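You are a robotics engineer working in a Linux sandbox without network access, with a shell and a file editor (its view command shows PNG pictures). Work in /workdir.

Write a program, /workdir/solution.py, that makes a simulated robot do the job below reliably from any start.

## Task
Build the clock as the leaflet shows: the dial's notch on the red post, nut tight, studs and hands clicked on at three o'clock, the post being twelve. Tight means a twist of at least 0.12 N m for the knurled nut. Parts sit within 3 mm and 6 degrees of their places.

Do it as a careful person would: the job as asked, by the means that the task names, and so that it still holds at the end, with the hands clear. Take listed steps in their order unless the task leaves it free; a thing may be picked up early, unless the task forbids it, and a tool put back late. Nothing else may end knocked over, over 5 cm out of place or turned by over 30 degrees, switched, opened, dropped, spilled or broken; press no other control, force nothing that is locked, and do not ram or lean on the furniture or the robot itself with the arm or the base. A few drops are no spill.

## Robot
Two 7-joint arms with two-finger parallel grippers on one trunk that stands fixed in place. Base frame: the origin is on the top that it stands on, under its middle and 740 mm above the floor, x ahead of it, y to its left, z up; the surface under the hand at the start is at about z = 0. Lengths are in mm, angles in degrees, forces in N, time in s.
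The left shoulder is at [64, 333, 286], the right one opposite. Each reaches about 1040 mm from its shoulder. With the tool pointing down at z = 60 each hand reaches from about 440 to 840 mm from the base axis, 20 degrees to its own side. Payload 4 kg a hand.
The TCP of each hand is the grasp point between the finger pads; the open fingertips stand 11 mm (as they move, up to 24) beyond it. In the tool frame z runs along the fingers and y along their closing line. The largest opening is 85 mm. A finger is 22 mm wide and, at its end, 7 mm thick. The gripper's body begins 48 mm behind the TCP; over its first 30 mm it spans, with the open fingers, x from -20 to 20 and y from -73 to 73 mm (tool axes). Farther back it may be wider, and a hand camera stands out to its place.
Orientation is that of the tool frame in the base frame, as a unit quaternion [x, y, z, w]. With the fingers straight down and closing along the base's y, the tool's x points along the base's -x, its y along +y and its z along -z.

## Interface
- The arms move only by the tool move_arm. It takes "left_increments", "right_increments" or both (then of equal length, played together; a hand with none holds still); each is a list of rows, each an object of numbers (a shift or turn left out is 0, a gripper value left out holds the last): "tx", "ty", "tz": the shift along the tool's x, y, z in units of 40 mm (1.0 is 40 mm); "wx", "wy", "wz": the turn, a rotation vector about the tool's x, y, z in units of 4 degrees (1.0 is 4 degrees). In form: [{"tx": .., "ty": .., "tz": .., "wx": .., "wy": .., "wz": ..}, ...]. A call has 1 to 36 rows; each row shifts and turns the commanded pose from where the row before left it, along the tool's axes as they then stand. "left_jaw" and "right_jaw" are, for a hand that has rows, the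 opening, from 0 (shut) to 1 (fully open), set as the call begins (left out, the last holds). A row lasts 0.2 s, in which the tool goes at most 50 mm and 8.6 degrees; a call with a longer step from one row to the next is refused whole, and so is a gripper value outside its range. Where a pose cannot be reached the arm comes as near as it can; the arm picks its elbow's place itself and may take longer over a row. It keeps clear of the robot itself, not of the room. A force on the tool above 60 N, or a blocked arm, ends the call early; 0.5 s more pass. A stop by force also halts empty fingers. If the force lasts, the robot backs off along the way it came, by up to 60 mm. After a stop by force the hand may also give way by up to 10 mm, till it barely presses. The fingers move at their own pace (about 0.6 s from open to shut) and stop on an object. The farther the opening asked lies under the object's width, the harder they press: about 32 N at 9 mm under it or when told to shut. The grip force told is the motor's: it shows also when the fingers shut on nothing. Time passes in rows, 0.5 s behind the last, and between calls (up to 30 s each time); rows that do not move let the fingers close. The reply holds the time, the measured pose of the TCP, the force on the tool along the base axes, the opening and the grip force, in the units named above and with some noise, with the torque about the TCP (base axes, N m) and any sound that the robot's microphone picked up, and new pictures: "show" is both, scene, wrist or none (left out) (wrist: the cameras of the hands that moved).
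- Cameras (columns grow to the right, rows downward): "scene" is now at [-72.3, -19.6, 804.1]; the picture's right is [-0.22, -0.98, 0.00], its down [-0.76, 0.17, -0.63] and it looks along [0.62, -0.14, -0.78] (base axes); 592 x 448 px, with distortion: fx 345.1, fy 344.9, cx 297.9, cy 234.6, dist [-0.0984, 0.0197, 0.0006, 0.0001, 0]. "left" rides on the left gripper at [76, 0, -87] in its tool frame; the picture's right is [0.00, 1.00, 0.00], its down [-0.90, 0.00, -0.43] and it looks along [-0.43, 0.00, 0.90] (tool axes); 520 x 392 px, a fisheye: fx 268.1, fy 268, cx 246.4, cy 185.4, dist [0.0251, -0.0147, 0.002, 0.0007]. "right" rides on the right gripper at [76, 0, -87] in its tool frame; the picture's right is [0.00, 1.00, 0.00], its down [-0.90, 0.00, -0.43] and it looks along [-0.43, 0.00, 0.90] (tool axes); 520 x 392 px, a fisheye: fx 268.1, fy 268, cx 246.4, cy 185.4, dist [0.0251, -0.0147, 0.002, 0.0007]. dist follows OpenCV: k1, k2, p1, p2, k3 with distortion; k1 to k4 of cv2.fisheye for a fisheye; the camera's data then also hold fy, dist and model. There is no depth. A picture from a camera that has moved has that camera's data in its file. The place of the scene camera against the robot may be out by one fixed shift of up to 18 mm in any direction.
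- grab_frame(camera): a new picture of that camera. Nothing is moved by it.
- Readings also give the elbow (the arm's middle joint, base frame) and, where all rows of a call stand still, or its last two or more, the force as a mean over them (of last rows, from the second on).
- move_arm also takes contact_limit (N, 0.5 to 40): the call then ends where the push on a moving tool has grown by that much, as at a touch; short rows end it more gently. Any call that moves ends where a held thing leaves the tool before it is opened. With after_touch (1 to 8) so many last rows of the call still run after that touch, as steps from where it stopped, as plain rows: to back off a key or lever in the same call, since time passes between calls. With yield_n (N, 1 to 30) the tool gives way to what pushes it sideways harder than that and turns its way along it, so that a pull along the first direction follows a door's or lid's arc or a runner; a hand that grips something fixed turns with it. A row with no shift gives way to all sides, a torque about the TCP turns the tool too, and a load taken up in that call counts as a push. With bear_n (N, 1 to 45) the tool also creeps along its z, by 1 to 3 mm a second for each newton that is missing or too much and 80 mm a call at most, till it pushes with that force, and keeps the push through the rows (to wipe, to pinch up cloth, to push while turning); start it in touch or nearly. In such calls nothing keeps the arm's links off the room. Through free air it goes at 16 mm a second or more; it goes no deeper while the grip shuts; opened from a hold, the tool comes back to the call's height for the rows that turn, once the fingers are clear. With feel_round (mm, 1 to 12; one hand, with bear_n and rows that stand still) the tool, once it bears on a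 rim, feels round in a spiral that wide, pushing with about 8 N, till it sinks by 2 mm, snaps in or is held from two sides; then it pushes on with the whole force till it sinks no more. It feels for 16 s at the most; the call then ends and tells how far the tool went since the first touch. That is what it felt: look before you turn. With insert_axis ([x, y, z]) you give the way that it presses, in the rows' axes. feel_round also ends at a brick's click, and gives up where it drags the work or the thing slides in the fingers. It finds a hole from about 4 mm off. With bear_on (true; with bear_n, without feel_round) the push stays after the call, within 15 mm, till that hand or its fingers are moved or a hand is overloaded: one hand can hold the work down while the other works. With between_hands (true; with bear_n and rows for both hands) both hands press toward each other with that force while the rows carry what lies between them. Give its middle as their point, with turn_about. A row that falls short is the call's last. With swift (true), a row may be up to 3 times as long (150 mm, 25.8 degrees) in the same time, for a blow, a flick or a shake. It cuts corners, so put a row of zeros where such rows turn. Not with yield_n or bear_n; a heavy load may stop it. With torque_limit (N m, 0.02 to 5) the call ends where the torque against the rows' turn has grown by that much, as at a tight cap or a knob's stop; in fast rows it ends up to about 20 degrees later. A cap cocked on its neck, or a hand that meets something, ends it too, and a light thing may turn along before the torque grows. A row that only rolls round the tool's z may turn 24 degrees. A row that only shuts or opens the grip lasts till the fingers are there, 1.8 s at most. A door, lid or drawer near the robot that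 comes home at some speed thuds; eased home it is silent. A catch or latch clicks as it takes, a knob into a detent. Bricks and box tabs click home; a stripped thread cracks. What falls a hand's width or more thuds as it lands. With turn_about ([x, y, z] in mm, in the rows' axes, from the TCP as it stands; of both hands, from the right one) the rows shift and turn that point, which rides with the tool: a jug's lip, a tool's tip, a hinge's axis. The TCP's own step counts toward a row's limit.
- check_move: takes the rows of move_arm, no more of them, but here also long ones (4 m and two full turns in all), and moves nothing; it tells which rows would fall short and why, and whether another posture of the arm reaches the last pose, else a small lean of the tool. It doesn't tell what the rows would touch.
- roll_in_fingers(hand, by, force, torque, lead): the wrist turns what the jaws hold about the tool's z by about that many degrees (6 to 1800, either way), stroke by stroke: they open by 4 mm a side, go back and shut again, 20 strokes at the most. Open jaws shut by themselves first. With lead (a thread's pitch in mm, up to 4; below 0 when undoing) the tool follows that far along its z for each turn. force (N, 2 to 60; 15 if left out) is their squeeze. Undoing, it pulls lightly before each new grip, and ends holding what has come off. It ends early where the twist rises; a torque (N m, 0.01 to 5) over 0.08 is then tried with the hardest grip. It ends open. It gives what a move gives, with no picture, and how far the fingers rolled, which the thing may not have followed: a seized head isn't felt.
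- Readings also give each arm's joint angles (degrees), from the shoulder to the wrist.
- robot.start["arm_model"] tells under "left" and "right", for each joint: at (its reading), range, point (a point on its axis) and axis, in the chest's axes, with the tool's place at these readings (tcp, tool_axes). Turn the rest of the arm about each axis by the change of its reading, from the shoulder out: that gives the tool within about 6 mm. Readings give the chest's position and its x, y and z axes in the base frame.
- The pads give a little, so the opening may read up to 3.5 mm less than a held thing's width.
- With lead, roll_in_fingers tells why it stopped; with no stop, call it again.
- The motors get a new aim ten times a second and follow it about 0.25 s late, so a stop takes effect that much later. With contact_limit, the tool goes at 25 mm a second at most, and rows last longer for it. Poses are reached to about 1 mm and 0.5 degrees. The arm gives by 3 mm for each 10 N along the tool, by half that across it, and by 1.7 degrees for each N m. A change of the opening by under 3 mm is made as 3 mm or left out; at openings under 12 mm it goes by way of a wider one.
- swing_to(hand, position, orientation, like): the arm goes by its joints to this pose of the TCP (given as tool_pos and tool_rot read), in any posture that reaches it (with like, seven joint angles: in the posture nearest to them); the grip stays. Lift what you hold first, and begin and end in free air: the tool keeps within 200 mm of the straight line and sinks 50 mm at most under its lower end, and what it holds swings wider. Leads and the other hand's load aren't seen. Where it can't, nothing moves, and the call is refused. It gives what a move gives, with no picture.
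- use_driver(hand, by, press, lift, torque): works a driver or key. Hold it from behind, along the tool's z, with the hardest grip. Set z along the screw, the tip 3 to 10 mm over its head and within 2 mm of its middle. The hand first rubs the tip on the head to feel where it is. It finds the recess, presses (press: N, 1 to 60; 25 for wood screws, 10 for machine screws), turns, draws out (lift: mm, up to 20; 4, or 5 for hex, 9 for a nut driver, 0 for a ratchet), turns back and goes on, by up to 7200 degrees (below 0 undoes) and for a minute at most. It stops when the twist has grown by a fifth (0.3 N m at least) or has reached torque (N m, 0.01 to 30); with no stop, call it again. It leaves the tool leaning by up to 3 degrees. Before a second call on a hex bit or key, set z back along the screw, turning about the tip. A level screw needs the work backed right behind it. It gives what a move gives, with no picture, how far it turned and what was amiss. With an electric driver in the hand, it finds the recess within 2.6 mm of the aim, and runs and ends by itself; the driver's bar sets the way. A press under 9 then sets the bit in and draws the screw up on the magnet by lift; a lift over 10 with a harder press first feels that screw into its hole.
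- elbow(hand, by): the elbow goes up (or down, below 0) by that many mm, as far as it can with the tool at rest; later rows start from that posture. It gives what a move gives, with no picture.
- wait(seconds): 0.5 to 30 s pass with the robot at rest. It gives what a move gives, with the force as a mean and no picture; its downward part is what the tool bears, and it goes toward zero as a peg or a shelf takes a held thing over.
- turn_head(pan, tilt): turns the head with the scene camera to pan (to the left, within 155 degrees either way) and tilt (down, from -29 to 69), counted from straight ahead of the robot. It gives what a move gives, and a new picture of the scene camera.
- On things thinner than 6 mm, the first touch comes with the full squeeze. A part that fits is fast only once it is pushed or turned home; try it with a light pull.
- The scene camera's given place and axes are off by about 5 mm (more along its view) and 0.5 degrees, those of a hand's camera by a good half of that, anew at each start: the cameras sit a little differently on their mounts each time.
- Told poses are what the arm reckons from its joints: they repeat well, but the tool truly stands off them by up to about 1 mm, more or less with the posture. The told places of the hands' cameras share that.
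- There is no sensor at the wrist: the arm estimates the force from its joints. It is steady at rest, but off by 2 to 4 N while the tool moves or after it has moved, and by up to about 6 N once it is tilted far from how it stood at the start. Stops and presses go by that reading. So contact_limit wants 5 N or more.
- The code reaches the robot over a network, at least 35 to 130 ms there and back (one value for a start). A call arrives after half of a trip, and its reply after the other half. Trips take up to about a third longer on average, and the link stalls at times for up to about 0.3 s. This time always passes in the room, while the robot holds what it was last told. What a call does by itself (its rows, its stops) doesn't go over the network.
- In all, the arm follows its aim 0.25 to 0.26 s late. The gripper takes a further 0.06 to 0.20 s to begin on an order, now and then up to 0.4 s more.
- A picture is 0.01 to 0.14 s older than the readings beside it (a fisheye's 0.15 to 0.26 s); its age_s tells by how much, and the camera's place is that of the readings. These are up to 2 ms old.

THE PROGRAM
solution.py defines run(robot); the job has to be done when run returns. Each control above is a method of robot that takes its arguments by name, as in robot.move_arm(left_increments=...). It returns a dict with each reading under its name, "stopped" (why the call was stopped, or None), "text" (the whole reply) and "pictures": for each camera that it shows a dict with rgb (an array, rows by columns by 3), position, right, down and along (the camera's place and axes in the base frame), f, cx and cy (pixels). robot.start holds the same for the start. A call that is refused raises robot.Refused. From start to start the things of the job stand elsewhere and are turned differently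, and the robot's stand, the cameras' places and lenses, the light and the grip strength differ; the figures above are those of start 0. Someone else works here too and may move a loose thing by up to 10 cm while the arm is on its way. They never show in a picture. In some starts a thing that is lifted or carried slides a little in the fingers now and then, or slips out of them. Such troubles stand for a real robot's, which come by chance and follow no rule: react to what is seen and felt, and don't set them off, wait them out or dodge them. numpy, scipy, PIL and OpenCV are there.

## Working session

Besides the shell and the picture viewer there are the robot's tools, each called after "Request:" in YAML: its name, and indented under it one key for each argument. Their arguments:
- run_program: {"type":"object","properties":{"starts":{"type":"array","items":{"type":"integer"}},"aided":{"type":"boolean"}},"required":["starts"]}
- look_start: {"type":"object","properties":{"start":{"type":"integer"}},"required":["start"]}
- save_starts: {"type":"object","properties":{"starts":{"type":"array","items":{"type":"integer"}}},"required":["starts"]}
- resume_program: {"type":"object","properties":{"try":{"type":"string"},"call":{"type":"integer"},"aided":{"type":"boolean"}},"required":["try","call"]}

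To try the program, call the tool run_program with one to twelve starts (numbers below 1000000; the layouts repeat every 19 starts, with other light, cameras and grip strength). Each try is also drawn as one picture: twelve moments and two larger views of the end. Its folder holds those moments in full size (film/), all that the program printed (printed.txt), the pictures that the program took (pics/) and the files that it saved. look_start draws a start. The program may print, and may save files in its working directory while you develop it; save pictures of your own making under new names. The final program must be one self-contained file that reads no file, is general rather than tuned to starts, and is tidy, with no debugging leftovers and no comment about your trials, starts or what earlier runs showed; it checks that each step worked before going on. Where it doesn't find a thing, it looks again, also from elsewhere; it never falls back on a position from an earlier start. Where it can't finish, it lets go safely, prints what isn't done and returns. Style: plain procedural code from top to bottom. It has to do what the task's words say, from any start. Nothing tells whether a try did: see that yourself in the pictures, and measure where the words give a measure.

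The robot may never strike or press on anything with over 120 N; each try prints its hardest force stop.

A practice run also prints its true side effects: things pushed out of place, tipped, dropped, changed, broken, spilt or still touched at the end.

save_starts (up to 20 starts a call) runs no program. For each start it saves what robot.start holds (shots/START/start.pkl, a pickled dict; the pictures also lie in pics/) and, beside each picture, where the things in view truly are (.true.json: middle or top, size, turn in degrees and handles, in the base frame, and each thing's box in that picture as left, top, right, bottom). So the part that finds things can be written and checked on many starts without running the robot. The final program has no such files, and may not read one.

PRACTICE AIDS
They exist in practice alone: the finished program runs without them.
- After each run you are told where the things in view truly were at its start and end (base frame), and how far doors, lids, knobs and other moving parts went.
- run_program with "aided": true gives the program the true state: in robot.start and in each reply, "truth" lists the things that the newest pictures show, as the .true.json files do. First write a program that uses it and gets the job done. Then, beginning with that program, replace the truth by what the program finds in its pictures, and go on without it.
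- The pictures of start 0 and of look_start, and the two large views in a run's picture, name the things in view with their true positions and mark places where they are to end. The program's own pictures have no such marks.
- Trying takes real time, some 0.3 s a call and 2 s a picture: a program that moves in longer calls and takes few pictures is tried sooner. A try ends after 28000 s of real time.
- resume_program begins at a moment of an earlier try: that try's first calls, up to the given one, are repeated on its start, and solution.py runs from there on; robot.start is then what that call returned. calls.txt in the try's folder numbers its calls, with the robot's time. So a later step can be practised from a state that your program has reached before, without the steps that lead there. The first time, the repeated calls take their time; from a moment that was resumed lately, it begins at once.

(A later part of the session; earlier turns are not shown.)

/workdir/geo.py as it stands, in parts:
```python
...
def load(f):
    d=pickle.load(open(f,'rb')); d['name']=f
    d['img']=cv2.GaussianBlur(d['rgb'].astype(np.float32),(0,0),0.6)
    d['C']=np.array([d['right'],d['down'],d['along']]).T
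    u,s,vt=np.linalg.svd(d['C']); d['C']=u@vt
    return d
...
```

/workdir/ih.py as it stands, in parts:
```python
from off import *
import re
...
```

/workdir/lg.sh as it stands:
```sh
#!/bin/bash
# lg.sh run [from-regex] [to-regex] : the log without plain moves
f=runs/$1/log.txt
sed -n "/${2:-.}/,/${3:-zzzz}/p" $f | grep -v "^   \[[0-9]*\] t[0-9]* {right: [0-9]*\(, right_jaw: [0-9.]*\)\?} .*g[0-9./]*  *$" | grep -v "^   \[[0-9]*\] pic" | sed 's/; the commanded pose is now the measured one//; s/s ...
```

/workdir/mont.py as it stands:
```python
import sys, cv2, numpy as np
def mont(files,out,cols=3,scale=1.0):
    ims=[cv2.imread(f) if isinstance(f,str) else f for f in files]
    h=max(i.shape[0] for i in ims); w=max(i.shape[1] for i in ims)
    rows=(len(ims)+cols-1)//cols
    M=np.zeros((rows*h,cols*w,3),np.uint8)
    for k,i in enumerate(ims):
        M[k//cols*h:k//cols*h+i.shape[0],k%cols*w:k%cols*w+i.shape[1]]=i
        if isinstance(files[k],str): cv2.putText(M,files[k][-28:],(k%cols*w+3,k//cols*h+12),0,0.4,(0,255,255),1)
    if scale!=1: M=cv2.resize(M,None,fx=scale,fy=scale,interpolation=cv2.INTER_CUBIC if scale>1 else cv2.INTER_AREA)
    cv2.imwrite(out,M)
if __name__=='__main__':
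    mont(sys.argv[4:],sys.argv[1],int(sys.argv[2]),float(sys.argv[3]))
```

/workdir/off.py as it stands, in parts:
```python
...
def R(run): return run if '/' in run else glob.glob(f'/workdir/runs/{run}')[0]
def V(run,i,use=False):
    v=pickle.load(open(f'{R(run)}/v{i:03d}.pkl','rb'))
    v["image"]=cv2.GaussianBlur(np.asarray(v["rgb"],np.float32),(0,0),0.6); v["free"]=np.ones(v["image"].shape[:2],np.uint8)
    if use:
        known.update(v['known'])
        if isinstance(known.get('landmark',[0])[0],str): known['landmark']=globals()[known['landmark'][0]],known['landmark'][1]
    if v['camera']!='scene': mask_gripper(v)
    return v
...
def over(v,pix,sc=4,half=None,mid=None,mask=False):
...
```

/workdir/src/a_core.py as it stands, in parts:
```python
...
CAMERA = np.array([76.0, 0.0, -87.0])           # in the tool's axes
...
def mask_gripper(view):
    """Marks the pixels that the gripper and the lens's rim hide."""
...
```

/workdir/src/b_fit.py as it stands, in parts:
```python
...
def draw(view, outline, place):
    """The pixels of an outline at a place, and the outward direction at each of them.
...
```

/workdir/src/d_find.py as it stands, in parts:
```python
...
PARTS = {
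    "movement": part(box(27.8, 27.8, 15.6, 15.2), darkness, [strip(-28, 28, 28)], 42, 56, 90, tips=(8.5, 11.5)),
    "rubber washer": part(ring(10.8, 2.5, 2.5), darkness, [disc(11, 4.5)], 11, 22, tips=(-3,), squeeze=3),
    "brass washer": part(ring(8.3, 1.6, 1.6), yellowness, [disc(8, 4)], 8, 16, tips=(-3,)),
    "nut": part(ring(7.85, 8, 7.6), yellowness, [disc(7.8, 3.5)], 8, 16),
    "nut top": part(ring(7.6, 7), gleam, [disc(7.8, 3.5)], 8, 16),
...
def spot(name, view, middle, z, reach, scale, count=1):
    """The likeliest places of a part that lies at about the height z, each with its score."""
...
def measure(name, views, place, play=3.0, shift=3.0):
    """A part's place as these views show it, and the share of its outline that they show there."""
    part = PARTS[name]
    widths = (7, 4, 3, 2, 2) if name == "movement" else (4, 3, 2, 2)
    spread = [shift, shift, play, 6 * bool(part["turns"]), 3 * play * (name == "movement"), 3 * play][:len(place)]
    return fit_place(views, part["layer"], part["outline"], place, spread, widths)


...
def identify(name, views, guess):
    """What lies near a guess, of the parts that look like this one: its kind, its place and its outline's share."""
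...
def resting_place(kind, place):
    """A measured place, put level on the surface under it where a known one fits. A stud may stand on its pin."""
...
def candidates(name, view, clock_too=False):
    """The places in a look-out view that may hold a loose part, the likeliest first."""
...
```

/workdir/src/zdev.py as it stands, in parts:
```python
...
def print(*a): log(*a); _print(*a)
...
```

```bash
cd /workdir && python - <<'EOF'
import json,glob
for f in sorted(glob.glob('runs/038_start78/pics/*_right.json'))[-14:]:
    d=json.load(open(f)); print(f[-14:],{k:d[k] for k in ('position','along')})
EOF
tail -75 runs/038_start78/calls.txt | tr '\n' ';' | sed 's/ s move_arm/m/g; s/ s grab_frame/G/g'
```

```text
429_right.json {'position': [648.8, -284.1, 213.5], 'along': [-0.3129, -0.2984, -0.9017]}
431_right.json {'position': [594.0, -336.9, 228.7], 'along': [-0.3734, -0.2136, -0.9028]}
433_right.json {'position': [662.1, -300.4, 227.4], 'along': [-0.3799, -0.211, -0.9006]}
435_right.json {'position': [643.6, -391.9, 213.6], 'along': [-0.2884, 0.324, -0.901]}
442_right.json {'position': [542.9, -252.9, 210.7], 'along': [-0.3778, 0.2149, -0.9006]}
444_right.json {'position': [647.6, -392.8, 213.1], 'along': [-0.2949, 0.3088, -0.9042]}
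449_right.json {'position': [541.0, -254.4, 211.6], 'along': [-0.3768, 0.2179, -0.9003]}
451_right.json {'position': [647.8, -394.4, 211.7], 'along': [-0.2937, 0.3155, -0.9023]}
457_right.json {'position': [541.8, -254.0, 210.8], 'along': [-0.3769, 0.2153, -0.9009]}
459_right.json {'position': [646.8, -394.7, 212.3], 'along': [-0.2929, 0.3111, -0.9041]}
464_right.json {'position': [541.4, -255.5, 211.8], 'along': [-0.3752, 0.2254, -0.8991]}
466_right.json {'position': [647.2, -394.5, 211.8], 'along': [-0.2955, 0.31, -0.9037]}
471_right.json {'position': [541.2, -254.4, 211.4], 'along': [-0.3694, 0.2138, -0.9043]}
473_right.json {'position': [647.0, -396.4, 211.4], 'along': [-0.2961, 0.3161, -0.9014]}
361 678.1G;362 680.0m;363 680.0G;364 680.9m;365 682.0m;366 683.9m;367 688.9m;368 689.9m;369 690.9m;370 691.8m;371 692.8m;372 693.8m;373 694.8m;374 695.8m;375 697.7m;376 700.0m;377 700.1G;378 703.8m;379 704.6m;380 705.6m;381 707.8m;382 708.8m;383 709.8m;384 711.2m;385 712.6m;386 712.6G;387 714.1m;388 714.2G;389 715.6m;390 715.7G;391 720.9m;392 721.0G;393 721.9m;394 723.3m;395 724.5m;396 726.1m;397 727.7m;398 729.5m;399 729.6G;400 731.5m;401 731.5G;402 732.4m;403 733.6m;404 735.3m;405 737.3m;406 737.4G;407 739.2m;408 739.3G;409 740.1m;410 741.3m;411 743.0m;412 745.0m;413 745.0G;414 746.9m;415 747.0G;416 747.9m;417 749.0m;418 750.6m;419 752.6m;420 752.7G;421 754.6m;422 754.7G;423 755.5m;424 756.7m;425 758.3m;426 760.3m;427 760.4G;428 762.2m;429 762.3G;430 763.2m;431 764.5m;432 769.5m;433 770.9m;434 773.9m;435 776.0m;
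```

```bash
cd /workdir && P=runs/038_start78/pics; python mont.py v/m.png 3 1.0 $P/431_right.png $P/435_right.png $P/442_right.png $P/444_right.png $P/449_right.png $P/473_right.png; cat > probe.py <<'EOF'
def run(robot):
    s=robot.start
    print({k:s.get(k) for k in ('t','right_tool_pos','right_tool_rot','right_ft_force','right_finger_gap','right_grip_force','stopped')})
    r=robot.grab_frame(camera='right')
    for t in r.get('truth',[]):
        if t['name'] not in ('leaflet','clock work board','hour stud'): print(t['name'],t['centre'],t['yaw'],t['tilt'])
EOF
cp probe.py solution.py
```

```text
(no output)
```

View /workdir/v/m.png

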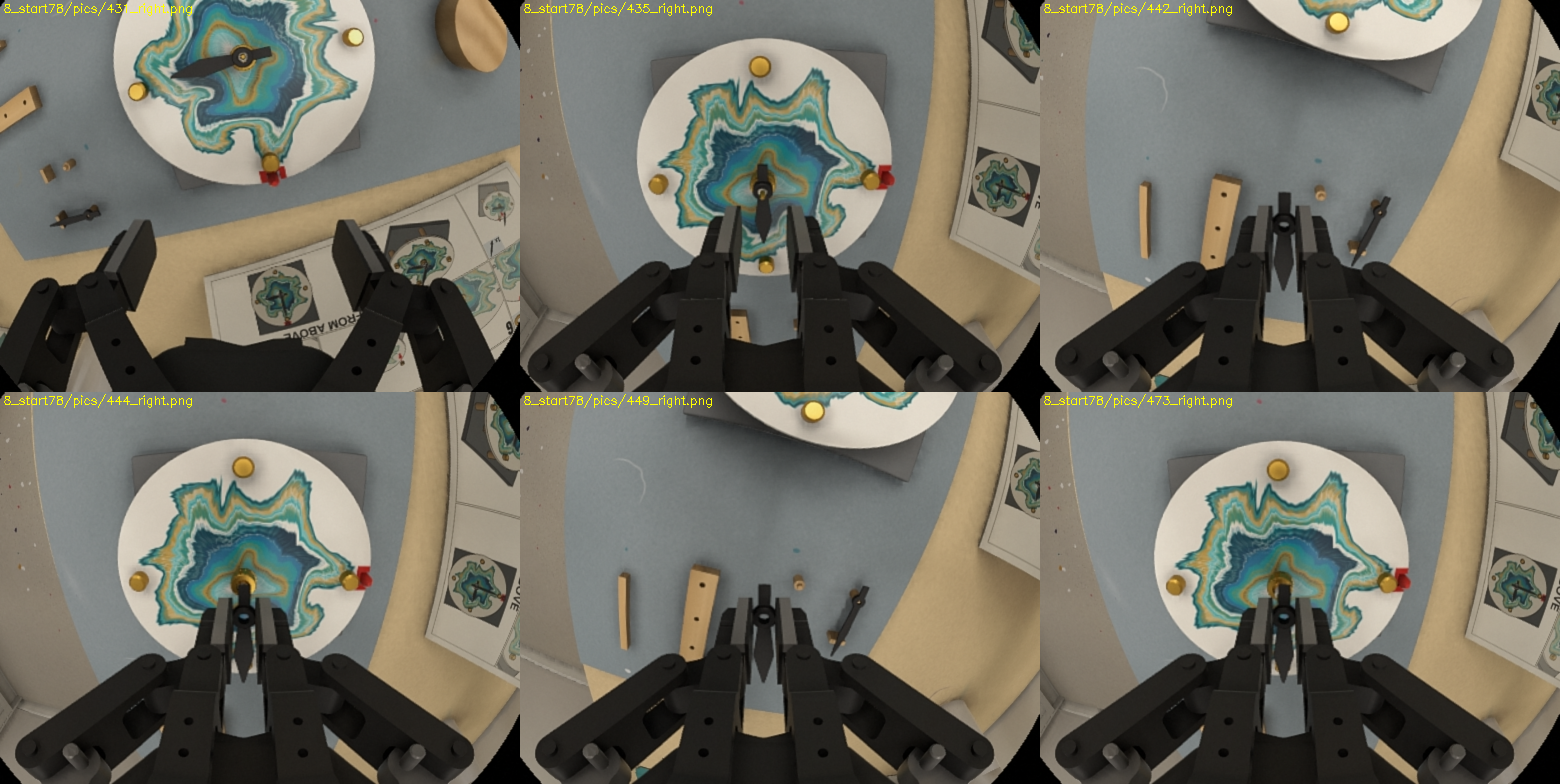

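```bash
cd /workdir && sed -n 335,392p runs/038_start78/calls.txt | tr '\n' ';' | sed 's/ s move_arm/m/g; s/ s grab_frame/G/g'; ls runs/038_start78/pics/*.png | tail -22 | xargs -n1 basename | tr '\n' ' '
```

```text
335 634.5m;336 636.1m;337 637.8m;338 644.1m;339 645.6m;340 645.7G;341 647.6m;342 647.7G;343 648.5m;344 649.7m;345 651.1m;346 652.4m;347 655.7m;348 655.8G;349 659.1m;350 659.2G;351 660.6m;352 660.7G;353 665.5m;354 665.5G;355 666.3m;356 667.5m;357 668.7m;358 670.3m;359 671.9m;360 678.0m;361 678.1G;362 680.0m;363 680.0G;364 680.9m;365 682.0m;366 683.9m;367 688.9m;368 689.9m;369 690.9m;370 691.8m;371 692.8m;372 693.8m;373 694.8m;374 695.8m;375 697.7m;376 700.0m;377 700.1G;378 703.8m;379 704.6m;380 705.6m;381 707.8m;382 708.8m;383 709.8m;384 711.2m;385 712.6m;386 712.6G;387 714.1m;388 714.2G;389 715.6m;390 715.7G;391 720.9m;392 721.0G;383_right.png 389_right.png 391_right.png 393_right.png 396_right.png 403_right.png 405_right.png 419_right.png 429_right.png 431_right.png 433_right.png 435_right.png 442_right.png 444_right.png 449_right.png 451_right.png 457_right.png 459_right.png 464_right.png 466_right.png 471_right.png 473_right.png 
```

Request:
resume_program:
  try: "038_start78"
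  call: 403
  aided: true

```text
start 78: the program ran to its end; ended at 734 s after 1 calls; force stops 0; side effects: clock hour is still touched; picture: runs/040_start78/film.png
truly, at the start (base frame, mm): clock jig middle [591.0, -340.0, 38.0], turned 134.0 degrees; clock movement middle [660.0, -219.0, 30.0], turned 134.0 degrees; rubber washer middle [506.0, -80.0, 17.0], turned 134.0 degrees; poured dial middle [752.0, -496.0, 39.0], turned 99.0 degrees; brass washer middle [471.0, -44.0, 17.0], turned 134.0 degrees; knurled nut middle [501.0, -218.0, 10.0], turned -46.0 degrees; hour stud middle [540.0, -121.0, 13.0], turned 57.0 degrees; hour stud middle [446.0, -63.0, 13.0], turned -2.0 degrees; hour stud middle [476.0, -16.0, 13.0], turned 156.0 degrees; hour stud middle [364.0, -87.0, 13.0], turned -26.0 degrees; hour hand middle [425.0, -216.0, 21.0], turned 134.0 degrees; minute hand middle [379.0, -247.0, 21.0], turned 44.0 degrees; leaflet middle [472.0, -616.0, 133.0], turned 141.0 degrees; clock work board middle [611.0, -320.0, 18.0], turned 134.0 degrees
truly, at the end (base frame, mm): clock jig middle [591.0, -340.0, 38.0], turned 134.0 degrees; clock movement middle [595.0, -336.0, 60.0], turned -46.0 degrees; rubber washer middle [595.0, -337.0, 54.0], turned 15.0 degrees; poured dial middle [595.0, -337.0, 58.0], turned 134.0 degrees; brass washer middle [595.0, -337.0, 62.0], turned 4.0 degrees; knurled nut middle [595.0, -336.0, 66.0], turned -86.0 degrees; hour stud middle [547.0, -287.0, 62.0], turned -30.0 degrees; hour stud middle [645.0, -289.0, 62.0], turned 172.0 degrees; hour stud middle [545.0, -385.0, 62.0], turned 83.0 degrees; hour stud middle [643.0, -387.0, 62.0], turned 57.0 degrees; hour hand middle [586.0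, -328.0, 93.0], turned 133.0 degrees; minute hand middle [379.0, -247.0, 21.0], turned 44.0 degrees; clock work board middle [611.0, -320.0, 18.0], turned 134.0 degrees; leaflet middle [472.0, -616.0, 133.0], turned 141.0 degrees
{'t': 733.6, 'right_tool_pos': [595.5, -338.2, 112.5], 'right_tool_rot': [0.917, -0.398, 0.003, 0.001], 'right_ft_force': [-0.5, -0.4, 1.2], 'right_finger_gap': 12.1, 'right_grip_force': 34.3, 'stopped': None}
clock jig [591.0, -340.0, 38.0] 134.0 0
clock movement [595.0, -336.0, 60.0] -46.0 0
rubber washer [595.0, -337.0, 54.0] 15.0 0
poured dial [595.0, -337.0, 58.0] 134.0 0
brass washer [595.0, -337.0, 62.0] 4.0 0
knurled nut [595.0, -336.0, 66.0] -86.0 0
hour hand [586.0, -328.0, 93.0] 132.0 176
minute hand [379.0, -247.0, 21.0] 44.0 0
```

```bash
cd /workdir && P=runs/038_start78/pics; ls $P/*.png | tail -28 | head -7 | xargs -n1 basename | tr '\n' ' '; python mont.py v/m.png 3 1.0 $(ls $P/*.png | tail -24 | head -9)
```

```text
354_right.png 366_right.png 368_right.png 370_right.png 373_right.png 381_right.png 383_right.png 
```

View /workdir/v/m.png

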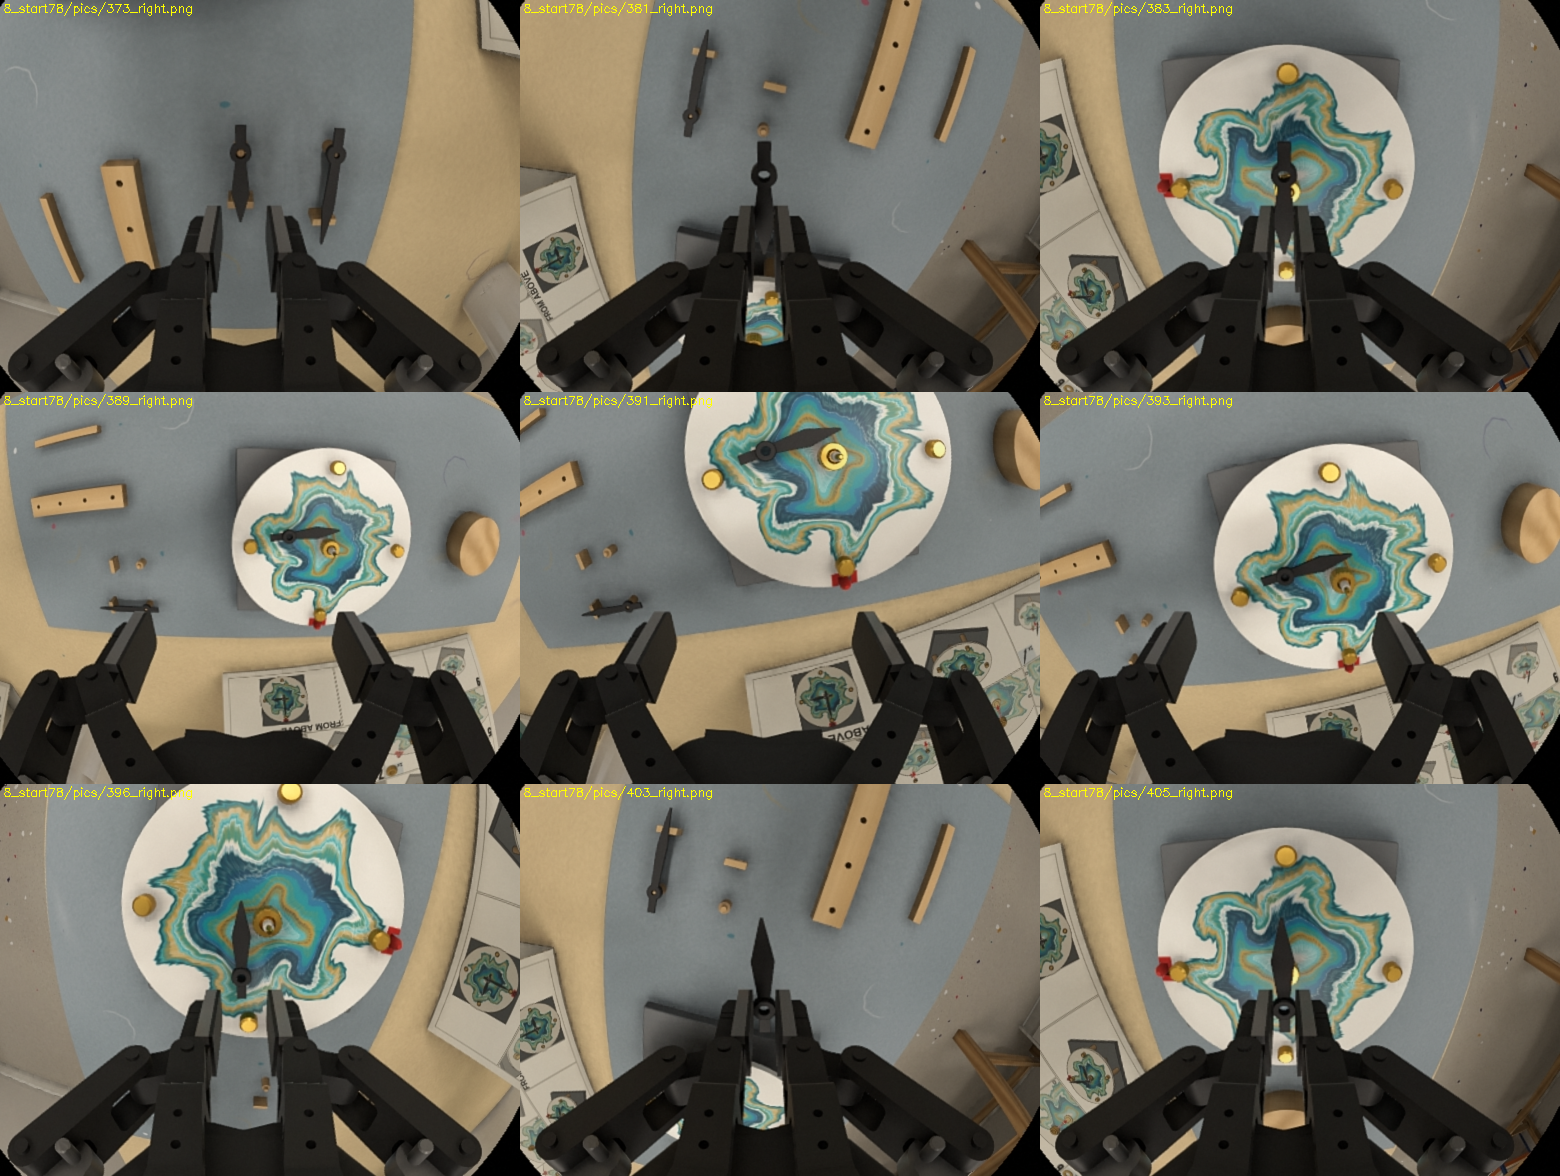

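Request:
resume_program:
  try: "038_start78"
  call: 359
  aided: true

```text
start 78: the program ran to its end; ended at 672 s after 1 calls; force stops 0; side effects: clock hour is still touched; picture: runs/041_start78/film.png
truly, at the start (base frame, mm): clock jig middle [591.0, -340.0, 38.0], turned 134.0 degrees; clock movement middle [660.0, -219.0, 30.0], turned 134.0 degrees; rubber washer middle [506.0, -80.0, 17.0], turned 134.0 degrees; poured dial middle [752.0, -496.0, 39.0], turned 99.0 degrees; brass washer middle [471.0, -44.0, 17.0], turned 134.0 degrees; knurled nut middle [501.0, -218.0, 10.0], turned -46.0 degrees; hour stud middle [540.0, -121.0, 13.0], turned 57.0 degrees; hour stud middle [446.0, -63.0, 13.0], turned -2.0 degrees; hour stud middle [476.0, -16.0, 13.0], turned 156.0 degrees; hour stud middle [364.0, -87.0, 13.0], turned -26.0 degrees; hour hand middle [425.0, -216.0, 21.0], turned 134.0 degrees; minute hand middle [379.0, -247.0, 21.0], turned 44.0 degrees; leaflet middle [472.0, -616.0, 133.0], turned 141.0 degrees; clock work board middle [611.0, -320.0, 18.0], turned 134.0 degrees
truly, at the end (base frame, mm): clock jig middle [591.0, -340.0, 38.0], turned 134.0 degrees; clock movement middle [595.0, -336.0, 60.0], turned -46.0 degrees; rubber washer middle [595.0, -336.0, 54.0], turned 16.0 degrees; poured dial middle [595.0, -337.0, 58.0], turned 134.0 degrees; brass washer middle [594.0, -336.0, 62.0], turned 4.0 degrees; knurled nut middle [595.0, -336.0, 66.0], turned -86.0 degrees; hour stud middle [547.0, -287.0, 62.0], turned -29.0 degrees; hour stud middle [644.0, -289.0, 62.0], turned 172.0 degrees; hour stud middle [545.0, -385.0, 62.0], turned 83.0 degrees; hour stud middle [643.0, -386.0,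 62.0], turned 57.0 degrees; hour hand middle [587.0, -314.0, 98.0], turned -36.0 degrees; minute hand middle [379.0, -247.0, 21.0], turned 44.0 degrees; clock work board middle [611.0, -320.0, 18.0], turned 134.0 degrees; leaflet middle [472.0, -616.0, 133.0], turned 141.0 degrees
{'t': 671.9, 'right_tool_pos': [576.4, -305.3, 121.2], 'right_tool_rot': [0.946, -0.324, 0.0, 0.002], 'right_ft_force': [-1.3, -1.9, -1.5], 'right_finger_gap': 12.1, 'right_grip_force': 32.8, 'stopped': None}
clock jig [591.0, -340.0, 38.0] 134.0 0
clock movement [595.0, -336.0, 60.0] -46.0 0
rubber washer [595.0, -336.0, 54.0] 16.0 0
poured dial [595.0, -337.0, 58.0] 134.0 0
brass washer [594.0, -336.0, 62.0] 4.0 0
knurled nut [595.0, -336.0, 66.0] -86.0 0
hour hand [587.0, -314.0, 98.0] -36.0 180
minute hand [379.0, -247.0, 21.0] 44.0 0
```

```bash
cd /workdir && sed -n 322,343p runs/038_start78/calls.txt | tr '\n' ';' | sed 's/ s move_arm/m/g; s/ s grab_frame/G/g'; echo; ./lg.sh 039_start78 "mark studs" "mark hour" >/dev/null; sed -n '/mark studs/,/in hand/p' runs/039_start78/log.txt | cut -c1-150
```

```text
322 613.3m;323 615.1m;324 617.1m;325 620.7m;326 620.8G;327 624.2m;328 624.3G;329 625.7m;330 625.8G;331 631.2m;332 631.3G;333 632.1m;334 633.3m;335 634.5m;336 636.1m;337 637.8m;338 644.1m;339 645.6m;340 645.7G;341 647.6m;342 647.7G;343 648.5m;
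== mark studs call 325
   [326] t649 {right: 15, right_jaw: 1.0} p[453.8, -122.9, 189.8] e[-0.6  0.1 -0.2] F[0.1, -1.6, 0.2] g85.0/0.0  
   [327] pic 78 right ['look_out', 'guesses']
  candidates hour hand [(0.14, [189.0, 65.0, 11.0]), (0.1, [189.0, 121.0, 10.0]), (0.09, [35.0, 115.0, 10.0]), (0.09, [238.0, 121.0, 10.0]), (0.09, [2
   [328] t652 {right: 8, right_jaw: 1.0} p[368.6, -270.2, 120.0] e[ 0.7 -0.8  0. ] F[-0.7, -1.9, 0.1] g85.0/0.0  
   [329] pic 79 right ['close_views', 'find']
   [330] t654 {right: 4} p[432.9, -229.4, 119.3] e[ 0.3  0.1 -0.7] F[-1.1, -2.1, -0.1] g85.0/0.1  
   [331] pic 80 right ['close_views', 'find']
  found hour hand [ 434.4  -226.29   17.21  133.95    0.     -1.39] 0.9
  grasp {'lean': 0, 'yaw': 0.0, 'offset': [0.0, 0.0, 25.5], 'tips': 1.2, 'entry': [-0.0, 0.0, 0.0], 'squeeze': 9, 'room': 50.0, 'opening': 22} -226.05
   [332] t659 {right: 15, right_jaw: 0.26} p[433.8, -226.8, 76.3] e[-0.6 -0.5  0.8] F[-0.2, -0.6, -0.1] g22.2/0.0  
   [333] pic 81 right ['pick_up', 'fetch']
  last look [ 0.71 -0.01  0.    0.02  0.    0.  ] 0.9555555555555556
   [334] t660 {right: 1} p[435.0, -226.8, 57.1] e[ 0.2 -0.5 -0.4] F[-0.8, 0.2, -0.1] g22.2/0.1  
   [335] t661 {right: 3, cl: 6} p[435.1, -226.3, 50.8] e[ 0.5 -0.4  0. ] F[-1.0, -0.2, 0.5] g22.2/0.0  
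   [336] t662 {right: 3, cl: 6} p[434.9, -226.0, 43.0] e[ 0.5 -0.1 -0.6] F[-0.6, -0.8, 1.4] g22.2/0.1  
   [337] t664 {right: 3, right_jaw: 0.04} p[434.9, -226.1, 43.0] e[ 0.5 -0.2 -0.6] F[-0.6, -0.8, 1.6] g12.1/33.9  
   [338] t666 {right: 5} p[435.1, -225.7, 78.1] e[0.7 0.2 0.5] F[-0.3, -1.3, 0.2] g12.1/33.4  
   [339] t667 {right: 2} p[455.2, -239.8, 77.4] e[ 0.8 -0.2 -0.2] F[-1.3, -1.1, 0.7] g12.1/34.0  
   [340] t668 {right: 5} p[454.2, -239.3, 125.0] e[-0.2  0.3  0. ] F[-0.5, -0.6, 0.1] g12.1/33.5  
   [341] pic 82 right ['carry_aside', 'bring_over']
  in hand hour hand [0.35 1.45] 0.4857142857142857 true 14.381301391899061
```

Request:
resume_program:
  try: "038_start78"
  call: 337
  aided: true

```text
start 78: the program ran to its end; ended at 638 s after 1 calls; force stops 0; side effects: clock hour is still touched; picture: runs/042_start78/film.png
truly, at the start (base frame, mm): clock jig middle [591.0, -340.0, 38.0], turned 134.0 degrees; clock movement middle [660.0, -219.0, 30.0], turned 134.0 degrees; rubber washer middle [506.0, -80.0, 17.0], turned 134.0 degrees; poured dial middle [752.0, -496.0, 39.0], turned 99.0 degrees; brass washer middle [471.0, -44.0, 17.0], turned 134.0 degrees; knurled nut middle [501.0, -218.0, 10.0], turned -46.0 degrees; hour stud middle [540.0, -121.0, 13.0], turned 57.0 degrees; hour stud middle [446.0, -63.0, 13.0], turned -2.0 degrees; hour stud middle [476.0, -16.0, 13.0], turned 156.0 degrees; hour stud middle [364.0, -87.0, 13.0], turned -26.0 degrees; hour hand middle [425.0, -216.0, 21.0], turned 134.0 degrees; minute hand middle [379.0, -247.0, 21.0], turned 44.0 degrees; leaflet middle [472.0, -616.0, 133.0], turned 141.0 degrees; clock work board middle [611.0, -320.0, 18.0], turned 134.0 degrees
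truly, at the end (base frame, mm): clock jig middle [591.0, -340.0, 38.0], turned 134.0 degrees; clock movement middle [595.0, -336.0, 60.0], turned -46.0 degrees; rubber washer middle [595.0, -336.0, 54.0], turned 16.0 degrees; poured dial middle [595.0, -337.0, 58.0], turned 134.0 degrees; brass washer middle [594.0, -336.0, 62.0], turned 4.0 degrees; knurled nut middle [595.0, -336.0, 66.0], turned -86.0 degrees; hour stud middle [547.0, -287.0, 62.0], turned -29.0 degrees; hour stud middle [644.0, -289.0, 62.0], turned 172.0 degrees; hour stud middle [545.0, -385.0, 62.0], turned 83.0 degrees; hour stud middle [643.0, -386.0, 62.0], turned 57.0 degrees; hour hand middle [424.0, -217.0, 53.0], turned 135.0 degrees; minute hand middle [379.0, -247.0, 21.0], turned 44.0 degrees; clock work board middle [611.0, -320.0, 18.0], turned 134.0 degrees; leaflet middle [472.0, -616.0, 133.0], turned 141.0 degrees
{'t': 637.8, 'right_tool_pos': [417.5, -208.1, 78.3], 'right_tool_rot': [0.923, -0.385, 0.004, 0.0], 'right_ft_force': [-0.1, -1.3, -0.8], 'right_finger_gap': 10.9, 'right_grip_force': 28.0, 'stopped': None}
clock jig [591.0, -340.0, 38.0] 134.0 0
clock movement [595.0, -336.0, 60.0] -46.0 0
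rubber washer [595.0, -336.0, 54.0] 16.0 0
poured dial [595.0, -337.0, 58.0] 134.0 0
brass washer [594.0, -336.0, 62.0] 4.0 0
knurled nut [595.0, -336.0, 66.0] -86.0 0
hour hand [424.0, -216.0, 53.0] 135.0 0
minute hand [379.0, -247.0, 21.0] 44.0 0
```

```bash
cd /workdir && cat off.py; cat h4.py | head -40; cat runs/038_start78/pics/368_right.json | head -c 900
```

```text
"""offline helpers: load the program's source and saved views"""
import pickle,glob,sys,cv2,numpy as np,time
np.set_printoptions(linewidth=200,suppress=True,precision=2)
for _f in sorted(glob.glob('/workdir/src/[a-y]_*.py')): exec(compile(open(_f).read(),_f,'exec'))
from mont import mont
known['mount']={c:np.zeros(6) for c in ('left','right','scene')}
def R(run): return run if '/' in run else glob.glob(f'/workdir/runs/{run}')[0]
def V(run,i,use=False):
    v=pickle.load(open(f'{R(run)}/v{i:03d}.pkl','rb'))
    v["image"]=cv2.GaussianBlur(np.asarray(v["rgb"],np.float32),(0,0),0.6); v["free"]=np.ones(v["image"].shape[:2],np.uint8)
    if use:
        known.update(v['known'])
        if isinstance(known.get('landmark',[0])[0],str): known['landmark']=globals()[known['landmark'][0]],known['landmark'][1]
    if v['camera']!='scene': mask_gripper(v)
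    return v
def TR(run):
    T={}
    for t in pickle.load(open(R(run)+'/truth.pkl','rb')).values(): T.setdefault(t['name'],[]).append(t)
    return T
def over(v,pix,sc=4,half=None,mid=None,mask=False):
    pix=np.concatenate(pix) if isinstance(pix,list) else pix
    im=v['rgb'][:,:,::-1].copy()
    if mask: im[v['free']==0]=im[v['free']==0]//2+np.array([40,0,0],np.uint8)
    mid=(pix.min(0)+pix.max(0))/2 if mid is None else np.array(mid,float)
    half=int((pix.max(0)-pix.min(0)).max()/2+8) if half is None else half
    o=np.round(mid).astype(int)-half
    im=cv2.warpAffine(im,np.array([[sc,0,-o[0]*sc],[0,sc,-o[1]*sc]],float),(int(2*half*sc),int(2*half*sc)),flags=cv2.INTER_CUBIC)
    for u in (pix-o)*sc: cv2.circle(im,(int(round(u[0])),int(round(u[1]))),1,(0,255,0),-1)
    return im
RUNS=['006_start1','006_start12']+['007_start%d'%s for s in (4,7,13,14,15,18)]
def log(*a): pass
known['fitted']=[]
def true_offset(p): return np.zeros(3)
from ih import *
run='033_start61'
vs=[V(run,i,True) for i in (72,73)]
o=camera_pose(vs[0])[0]; g=np.r_[o[:2],10,0]
ims=[]
for k in ('lying nut','lying stud','nut'):
    p,sh=locate(k,vs,g); print(k,p,sh)
    ims+=[over(v,draw(v,PARTS[k]['outline'],p)[0],sc=5,half=35) for v in vs]
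print(identify('nut',vs,g))
cv2.imwrite('v/m.png',np.vstack([np.hstack(ims[0::2]),np.hstack(ims[1::2])]))
{"position": [414.5, -212.5, 206.1], "right": [0.5722, -0.8201, 0.0006], "down": [-0.7396, -0.5156, 0.4326], "along": [-0.3544, -0.2479, -0.9016], "f": 268.1, "cx": 246.4, "cy": 185.4, "fy": 268.0, "dist": [0.0251, -0.0147, 0.002, 0.0007], "model": "fisheye", "age_s": 0.217}
```

```bash
cd /workdir && cat >> off.py <<'EOF'
import json
from PIL import Image
def P(run,n,gap=85):
    """a view from a clean run's pics folder"""
    d=json.load(open(f'{R(run)}/pics/{n:03d}_right.json')); d['rgb']=np.array(Image.open(f'{R(run)}/pics/{n:03d}_right.png').convert('RGB'))
    d['position']=np.array(d['position'])
    ax=Rotation.from_matrix(np.array([d['right'],d['down'],d['along']],float).T).as_matrix()
    cam=Rotation.from_matrix(np.array([[0,1,0],[-0.9,0,-0.43],[-0.43,0,0.9]]).T).as_matrix()
    rot=ax@cam.T
    v=dict(d,camera='right',axes=ax,tool=(d['position']-rot@CAMERA,rot),gap=gap)
    v["image"]=cv2.GaussianBlur(np.asarray(v["rgb"],np.float32),(0,0),0.6); v["free"]=np.ones(v["image"].shape[:2],np.uint8); mask_gripper(v)
    return v
EOF
cat > t6.py <<'EOF'
from off import *
V('039_start78',78,True)
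lo,a,b,l=P('038_start78',366),P('038_start78',368),P('038_start78',370),P('038_start78',373,22)
def log(*a): print(*a)
c=candidates('hour hand',lo); print(c[:2])
for g in c[:1]+[np.array([434,-226,17,134.])]:
    print(spot('hour hand',a,g,g[2],45,0.76,3))
    print(identify('hour hand',[a,b],g))
k,p,s=identify('hour hand',[a,b],c[0])
mont([over(v,draw(v,PARTS[k]['outline'],p)[0],sc=3,half=70) for v in (lo,a,b,l)],'v/m.png',4)
EOF
sed -i 's/^from off import \*/exec(open("off.py").read())/' t6.py; python t6.py
```

```text
  candidates hour hand [(0.13, [189.0, 65.0, 11.0]), (0.12, [189.0, 122.0, 10.0]), (0.09, [238.0, 121.0, 10.0]), (0.09, [35.0, 115.0, 10.0]), (0.07, [215.0, 66.0, 10.0]), (0.06, [82.0, -19.0, 10.0])]
[array([ 432.  , -229.66,   10.56,  134.17]), array([ 391.41, -269.13,   10.22,  133.15])]
[(array([ 434.98, -227.44,   10.56,  131.87]), 0.1294184923171997), (array([ 414.46, -205.4 ,   10.56,  313.19]), 0.11812138557434082), (array([ 400.78, -261.64,   10.56,  148.35]), 0.06751561164855957)]
('hour hand', array([ 434.23, -225.98,   16.78,  134.07,    0.  ,   -1.45]), 0.9)
[(array([ 434.7 , -226.82,   17.  ,  131.87]), 0.13381946086883545), (array([ 414.18, -204.78,   17.  ,  313.19]), 0.11931484937667847), (array([ 454.46, -249.62,   17.  ,  131.87]), 0.0476837158203125)]
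('hour hand', array([ 434.23, -225.98,   16.78,  134.06,    0.  ,   -1.46]), 0.9)
```

```bash
cd /workdir && cat >> t6.py <<'EOF'
g=np.array([414.5,-212.5,10,313]); print(identify('hour hand',[a,b],g)); k,p,s=identify('hour hand',[a,b],g); print(measure(k,[l],resting_place(k,p),0.0))
EOF
python t6.py | tail -2; ./lg.sh 039_start76 "threaded to" "mark rubber" | head -20;  sed -n '/threaded to/,/mark rubber/p' runs/039_start76/log.txt | head -24 | cut -c1-150
```

```text
('hour hand', array([ 417.43, -208.79,   16.68,  314.46,    0.  ,   -0.1 ]), 0.4666666666666667)
(array([ 417.82, -208.48,   18.  ,  313.64,    0.  ,    0.  ]), 0.4444444444444444)
  threaded to 70.79756645936857 [ 0.7   0.43 18.8 ]
  track [ 0.19  0.03  0.   -0.1 ] 0.9775280898876404
   [74] t115 {right: 2, cl: 6} p[587.2, -325.3, 109.6] e[-0.5 -0.4 -0.3] F[1.0, 1.6, -1.9] g11.2/0.0  
   [75] t118 {right: 13, cl: 6} p[587.8, -325.6, 80.4] e[-0.2 -0.8  1.2] F[0.3, 0.0, 1.7] g11.2/0.0  
  pressed to [ 0.23 -0.3   1.1 ] [-1.3 -0.5  9.7] False
== mark rubber_washer call 79
  threaded to 78.10918138101073 [ 0.4   0.12 17.11]
   [145] t228 {right: 4, bear_n: 8, feel_round: 2.5, insert_axis: [-0.002023917019402205, -0.003987836498703554, 0.9999900004099834]} p[593.2, -324.3, 88.3] e[ -1.2   0.6 -11.1] F[-0.3, 0.7,
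  track [ 0.03 -0.61  0.    0.14] 0.828125
   [152] t236 {right: 2, cl: 6} p[590.0, -325.0, 109.6] e[ 0.8  0.9 -0.3] F[0.5, -0.1, -0.1] g10.5/0.1  
   [153] t238 {right: 10, cl: 6} p[589.8, -325.2, 88.0] e[1. 1. 1.] F[-0.8, 1.5, 0.9] g10.5/0.1  
  pressed to [0.75 0.37 1.  ] [-2.9  1.5  6.2] False
== mark brass_washer call 156
  candidates nut [(0.31, [140.0, -23.0, 10.0]), (0.06, [245.0, 3.0, 10.0]), (0.06, [223.0, -136.0, 10.0]), (0.06, [281.0, -113.0, 10.0]), (0.05, [316.0, -123.0, 10.0]), (0.05, [62.0, 29.0, 1
  found nut [ 523.6  -193.38    5.68    0.  ] 0.7857142857142857
  grasp {'lean': 0, 'yaw': 210.0, 'offset': [0.0, 0.0, 25.7], 'tips': 1.5, 'entry': [-0.0, -0.0, 0.0], 'squeeze': 9, 'room': 13.2, 'opening': 26} -150.0
  last look [-0.51 -0.08  0.    0.    0.    0.  ] 0.35714285714285715
   [166] t253 {right: 3, cl: 6} p[523.5, -193.7, 38.5] e[-0.  -0.8 -0.6] F[0.6, 1.2, -0.9] g26.5/0.1  
   [167] t254 {right: 3, cl: 6} p[522.9, -192.9, 31.6] e[-0.5 -0.1 -0.6] F[-0.1, 1.4, -0.7] g26.5/0.1  
  in hand nut [-0.9  0. ] 0.2857142857142857 true 0.42963971783948784
  threaded to 70.79756645936857 [ 0.7   0.43 18.8 ]
   [68] t109 {right: 3, right_jaw: 0.38} p[588.0, -324.8, 91.6] e[0. 0. 0.] F[-0.1, 0.9, -0.2] g32.0/0.0  
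   [69] t110 {right: 5} p[587.3, -325.6, 115.5] e[-0.7 -0.8  0.5] F[0.9, 1.0, -1.5] g32.0/0.0  
   [70] t112 {right: 4, right_jaw: 0.31} p[586.8, -325.6, 120.4] e[-0.9 -0.4  0.4] F[1.2, 0.4, -1.7] g25.8/0.1  
   [71] pic 22 right ['sight_jig', 'settle']
  track [ 0.19  0.03  0.   -0.1 ] 0.9775280898876404
   [72] t113 {right: 4, right_jaw: 0.13} p[588.2, -324.6, 113.0] e[0.3 0.6 0. ] F[0.4, 1.2, -0.3] g11.2/0.0  
   [73] t114 {right: 1} p[588.1, -325.7, 113.2] e[ 0.2 -0.5  0.2] F[0.5, 0.7, -0.7] g11.2/0.1  
   [74] t115 {right: 2, cl: 6} p[587.2, -325.3, 109.6] e[-0.5 -0.4 -0.3] F[1.0, 1.6, -1.9] g11.2/0.0  
   [75] t118 {right: 13, cl: 6} p[587.8, -325.6, 80.4] e[-0.2 -0.8  1.2] F[0.3, 0.0, 1.7] g11.2/0.0  
   [76] t119 {right: 2} p[588.0, -325.6, 80.3] e[-0.  -0.8  3.6] F[-0.9, -0.1, 5.1] g11.2/0.1  
   [77] t120 {right: 2} p[588.1, -325.5, 80.2] e[ 0.2 -0.7  6. ] F[-1.3, -0.5, 9.7] g11.2/0.0  
  pressed to [ 0.23 -0.3   1.1 ] [-1.3 -0.5  9.7] False
   [78] t122 {right: 6} p[587.5, -326.1, 115.9] e[-0.4 -0.9 -0.1] F[-0.2, 1.5, -2.0] g11.2/0.1  
   [79] t123 {right: 3, right_jaw: 0.31} p[587.6, -326.1, 115.9] e[-0.3 -0.9 -0.1] F[0.1, 1.6, -1.9] g25.8/0.1  
== mark rubber_washer call 79
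  threaded to 78.10918138101073 [ 0.4   0.12 17.11]
   [145] t228 {right: 4, bear_n: 8, feel_round: 2.5, insert_axis: [-0.002023917019402205, -0.003987836498703554, 0.9999900004099834]} p[593.2, -324.3,
   [146] t229 {right: 3, right_jaw: 0.31} p[593.2, -324.3, 88.2] e[ 0.   0.  -0.1] F[0.4, 0.3, -0.1] g26.5/0.0  
   [147] t231 {right: 6} p[593.3, -324.7, 115.6] e[ 0.1 -0.4  0.6] F[0.3, 0.0, -1.1] g26.5/0.1  
   [148] t232 {right: 4, right_jaw: 0.31} p[588.9, -324.7, 120.0] e[-0.2  0.3  0. ] F[0.2, 1.2, -0.1] g26.5/0.0  
   [149] pic 37 right ['sight_jig', 'settle']
  track [ 0.03 -0.61  0.    0.14] 0.828125
   [150] t234 {right: 4, right_jaw: 0.13} p[588.7, -326.2, 113.1] e[-0.4 -0.6  0.1] F[-0.3, 1.0, 0.7] g10.5/0.0  
```

Request:
resume_program:
  try: "038_start76"
  call: 77
  aided: true

```text
start 76: the program ran to its end; ended at 121 s after 1 calls; force stops 0; side effects: clock pad is still touched; picture: runs/043_start76/film.png
truly, at the start (base frame, mm): clock jig middle [583.0, -328.0, 38.0], turned 134.0 degrees; clock movement middle [527.0, -117.0, 30.0], turned -41.0 degrees; rubber washer middle [498.0, -69.0, 17.0], turned 134.0 degrees; poured dial middle [744.0, -485.0, 39.0], turned 99.0 degrees; brass washer middle [464.0, -33.0, 17.0], turned 134.0 degrees; knurled nut middle [523.0, -193.0, 10.0], turned 104.0 degrees; hour stud middle [431.0, -137.0, 13.0], turned -152.0 degrees; hour stud middle [543.0, -53.0, 13.0], turned 35.0 degrees; hour stud middle [491.0, -30.0, 13.0], turned 170.0 degrees; hour stud middle [474.0, 3.0, 13.0], turned 62.0 degrees; hour hand middle [417.0, -204.0, 21.0], turned 134.0 degrees; minute hand middle [371.0, -236.0, 21.0], turned 44.0 degrees; leaflet middle [471.0, -609.0, 133.0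], turned 138.0 degrees; clock work board middle [603.0, -309.0, 18.0], turned 134.0 degrees
truly, at the end (base frame, mm): clock jig middle [583.0, -328.0, 38.0], turned 134.0 degrees; clock movement middle [588.0, -324.0, 60.0], turned 134.0 degrees; rubber washer middle [589.0, -324.0, 54.0], turned 22.0 degrees; poured dial middle [744.0, -485.0, 39.0], turned 99.0 degrees; brass washer middle [464.0, -33.0, 17.0], turned 134.0 degrees; knurled nut middle [523.0, -193.0, 10.0], turned 104.0 degrees; hour stud middle [432.0, -137.0, 13.0], turned -152.0 degrees; hour stud middle [543.0, -53.0, 13.0], turned 35.0 degrees; hour stud middle [491.0, -30.0, 13.0], turned 170.0 degrees; hour stud middle [474.0, 3.0, 13.0], turned 62.0 degrees; hour hand middle [417.0, -204.0, 21.0], turned 134.0 degrees; minute hand middle [371.0, -236.0, 21.0], turned 44.0 degrees; clock work board middle [603.0, -309.0, 18.0], turned 134.0 degrees; leaflet middle [471.0, -609.0, 133.0], turned 138.0 degrees
{'t': 120.7, 'right_tool_pos': [589.0, -325.3, 80.3], 'right_tool_rot': [1.0, 0.005, 0.001, 0.0], 'right_ft_force': [-2.5, 0.6, 11.0], 'right_finger_gap': 10.9, 'right_grip_force': 0.0, 'stopped': None}
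clock jig [583.0, -328.0, 38.0] 134.0 0
clock movement [588.0, -324.0, 60.0] 134.0 0
rubber washer [589.0, -324.0, 54.0] 22.0 0
poured dial [744.0, -485.0, 39.0] 99.0 0
brass washer [464.0, -33.0, 17.0] 134.0 0
knurled nut [523.0, -193.0, 10.0] 104.0 0
hour hand [417.0, -204.0, 21.0] 134.0 0
minute hand [371.0, -236.0, 21.0] 44.0 0
```

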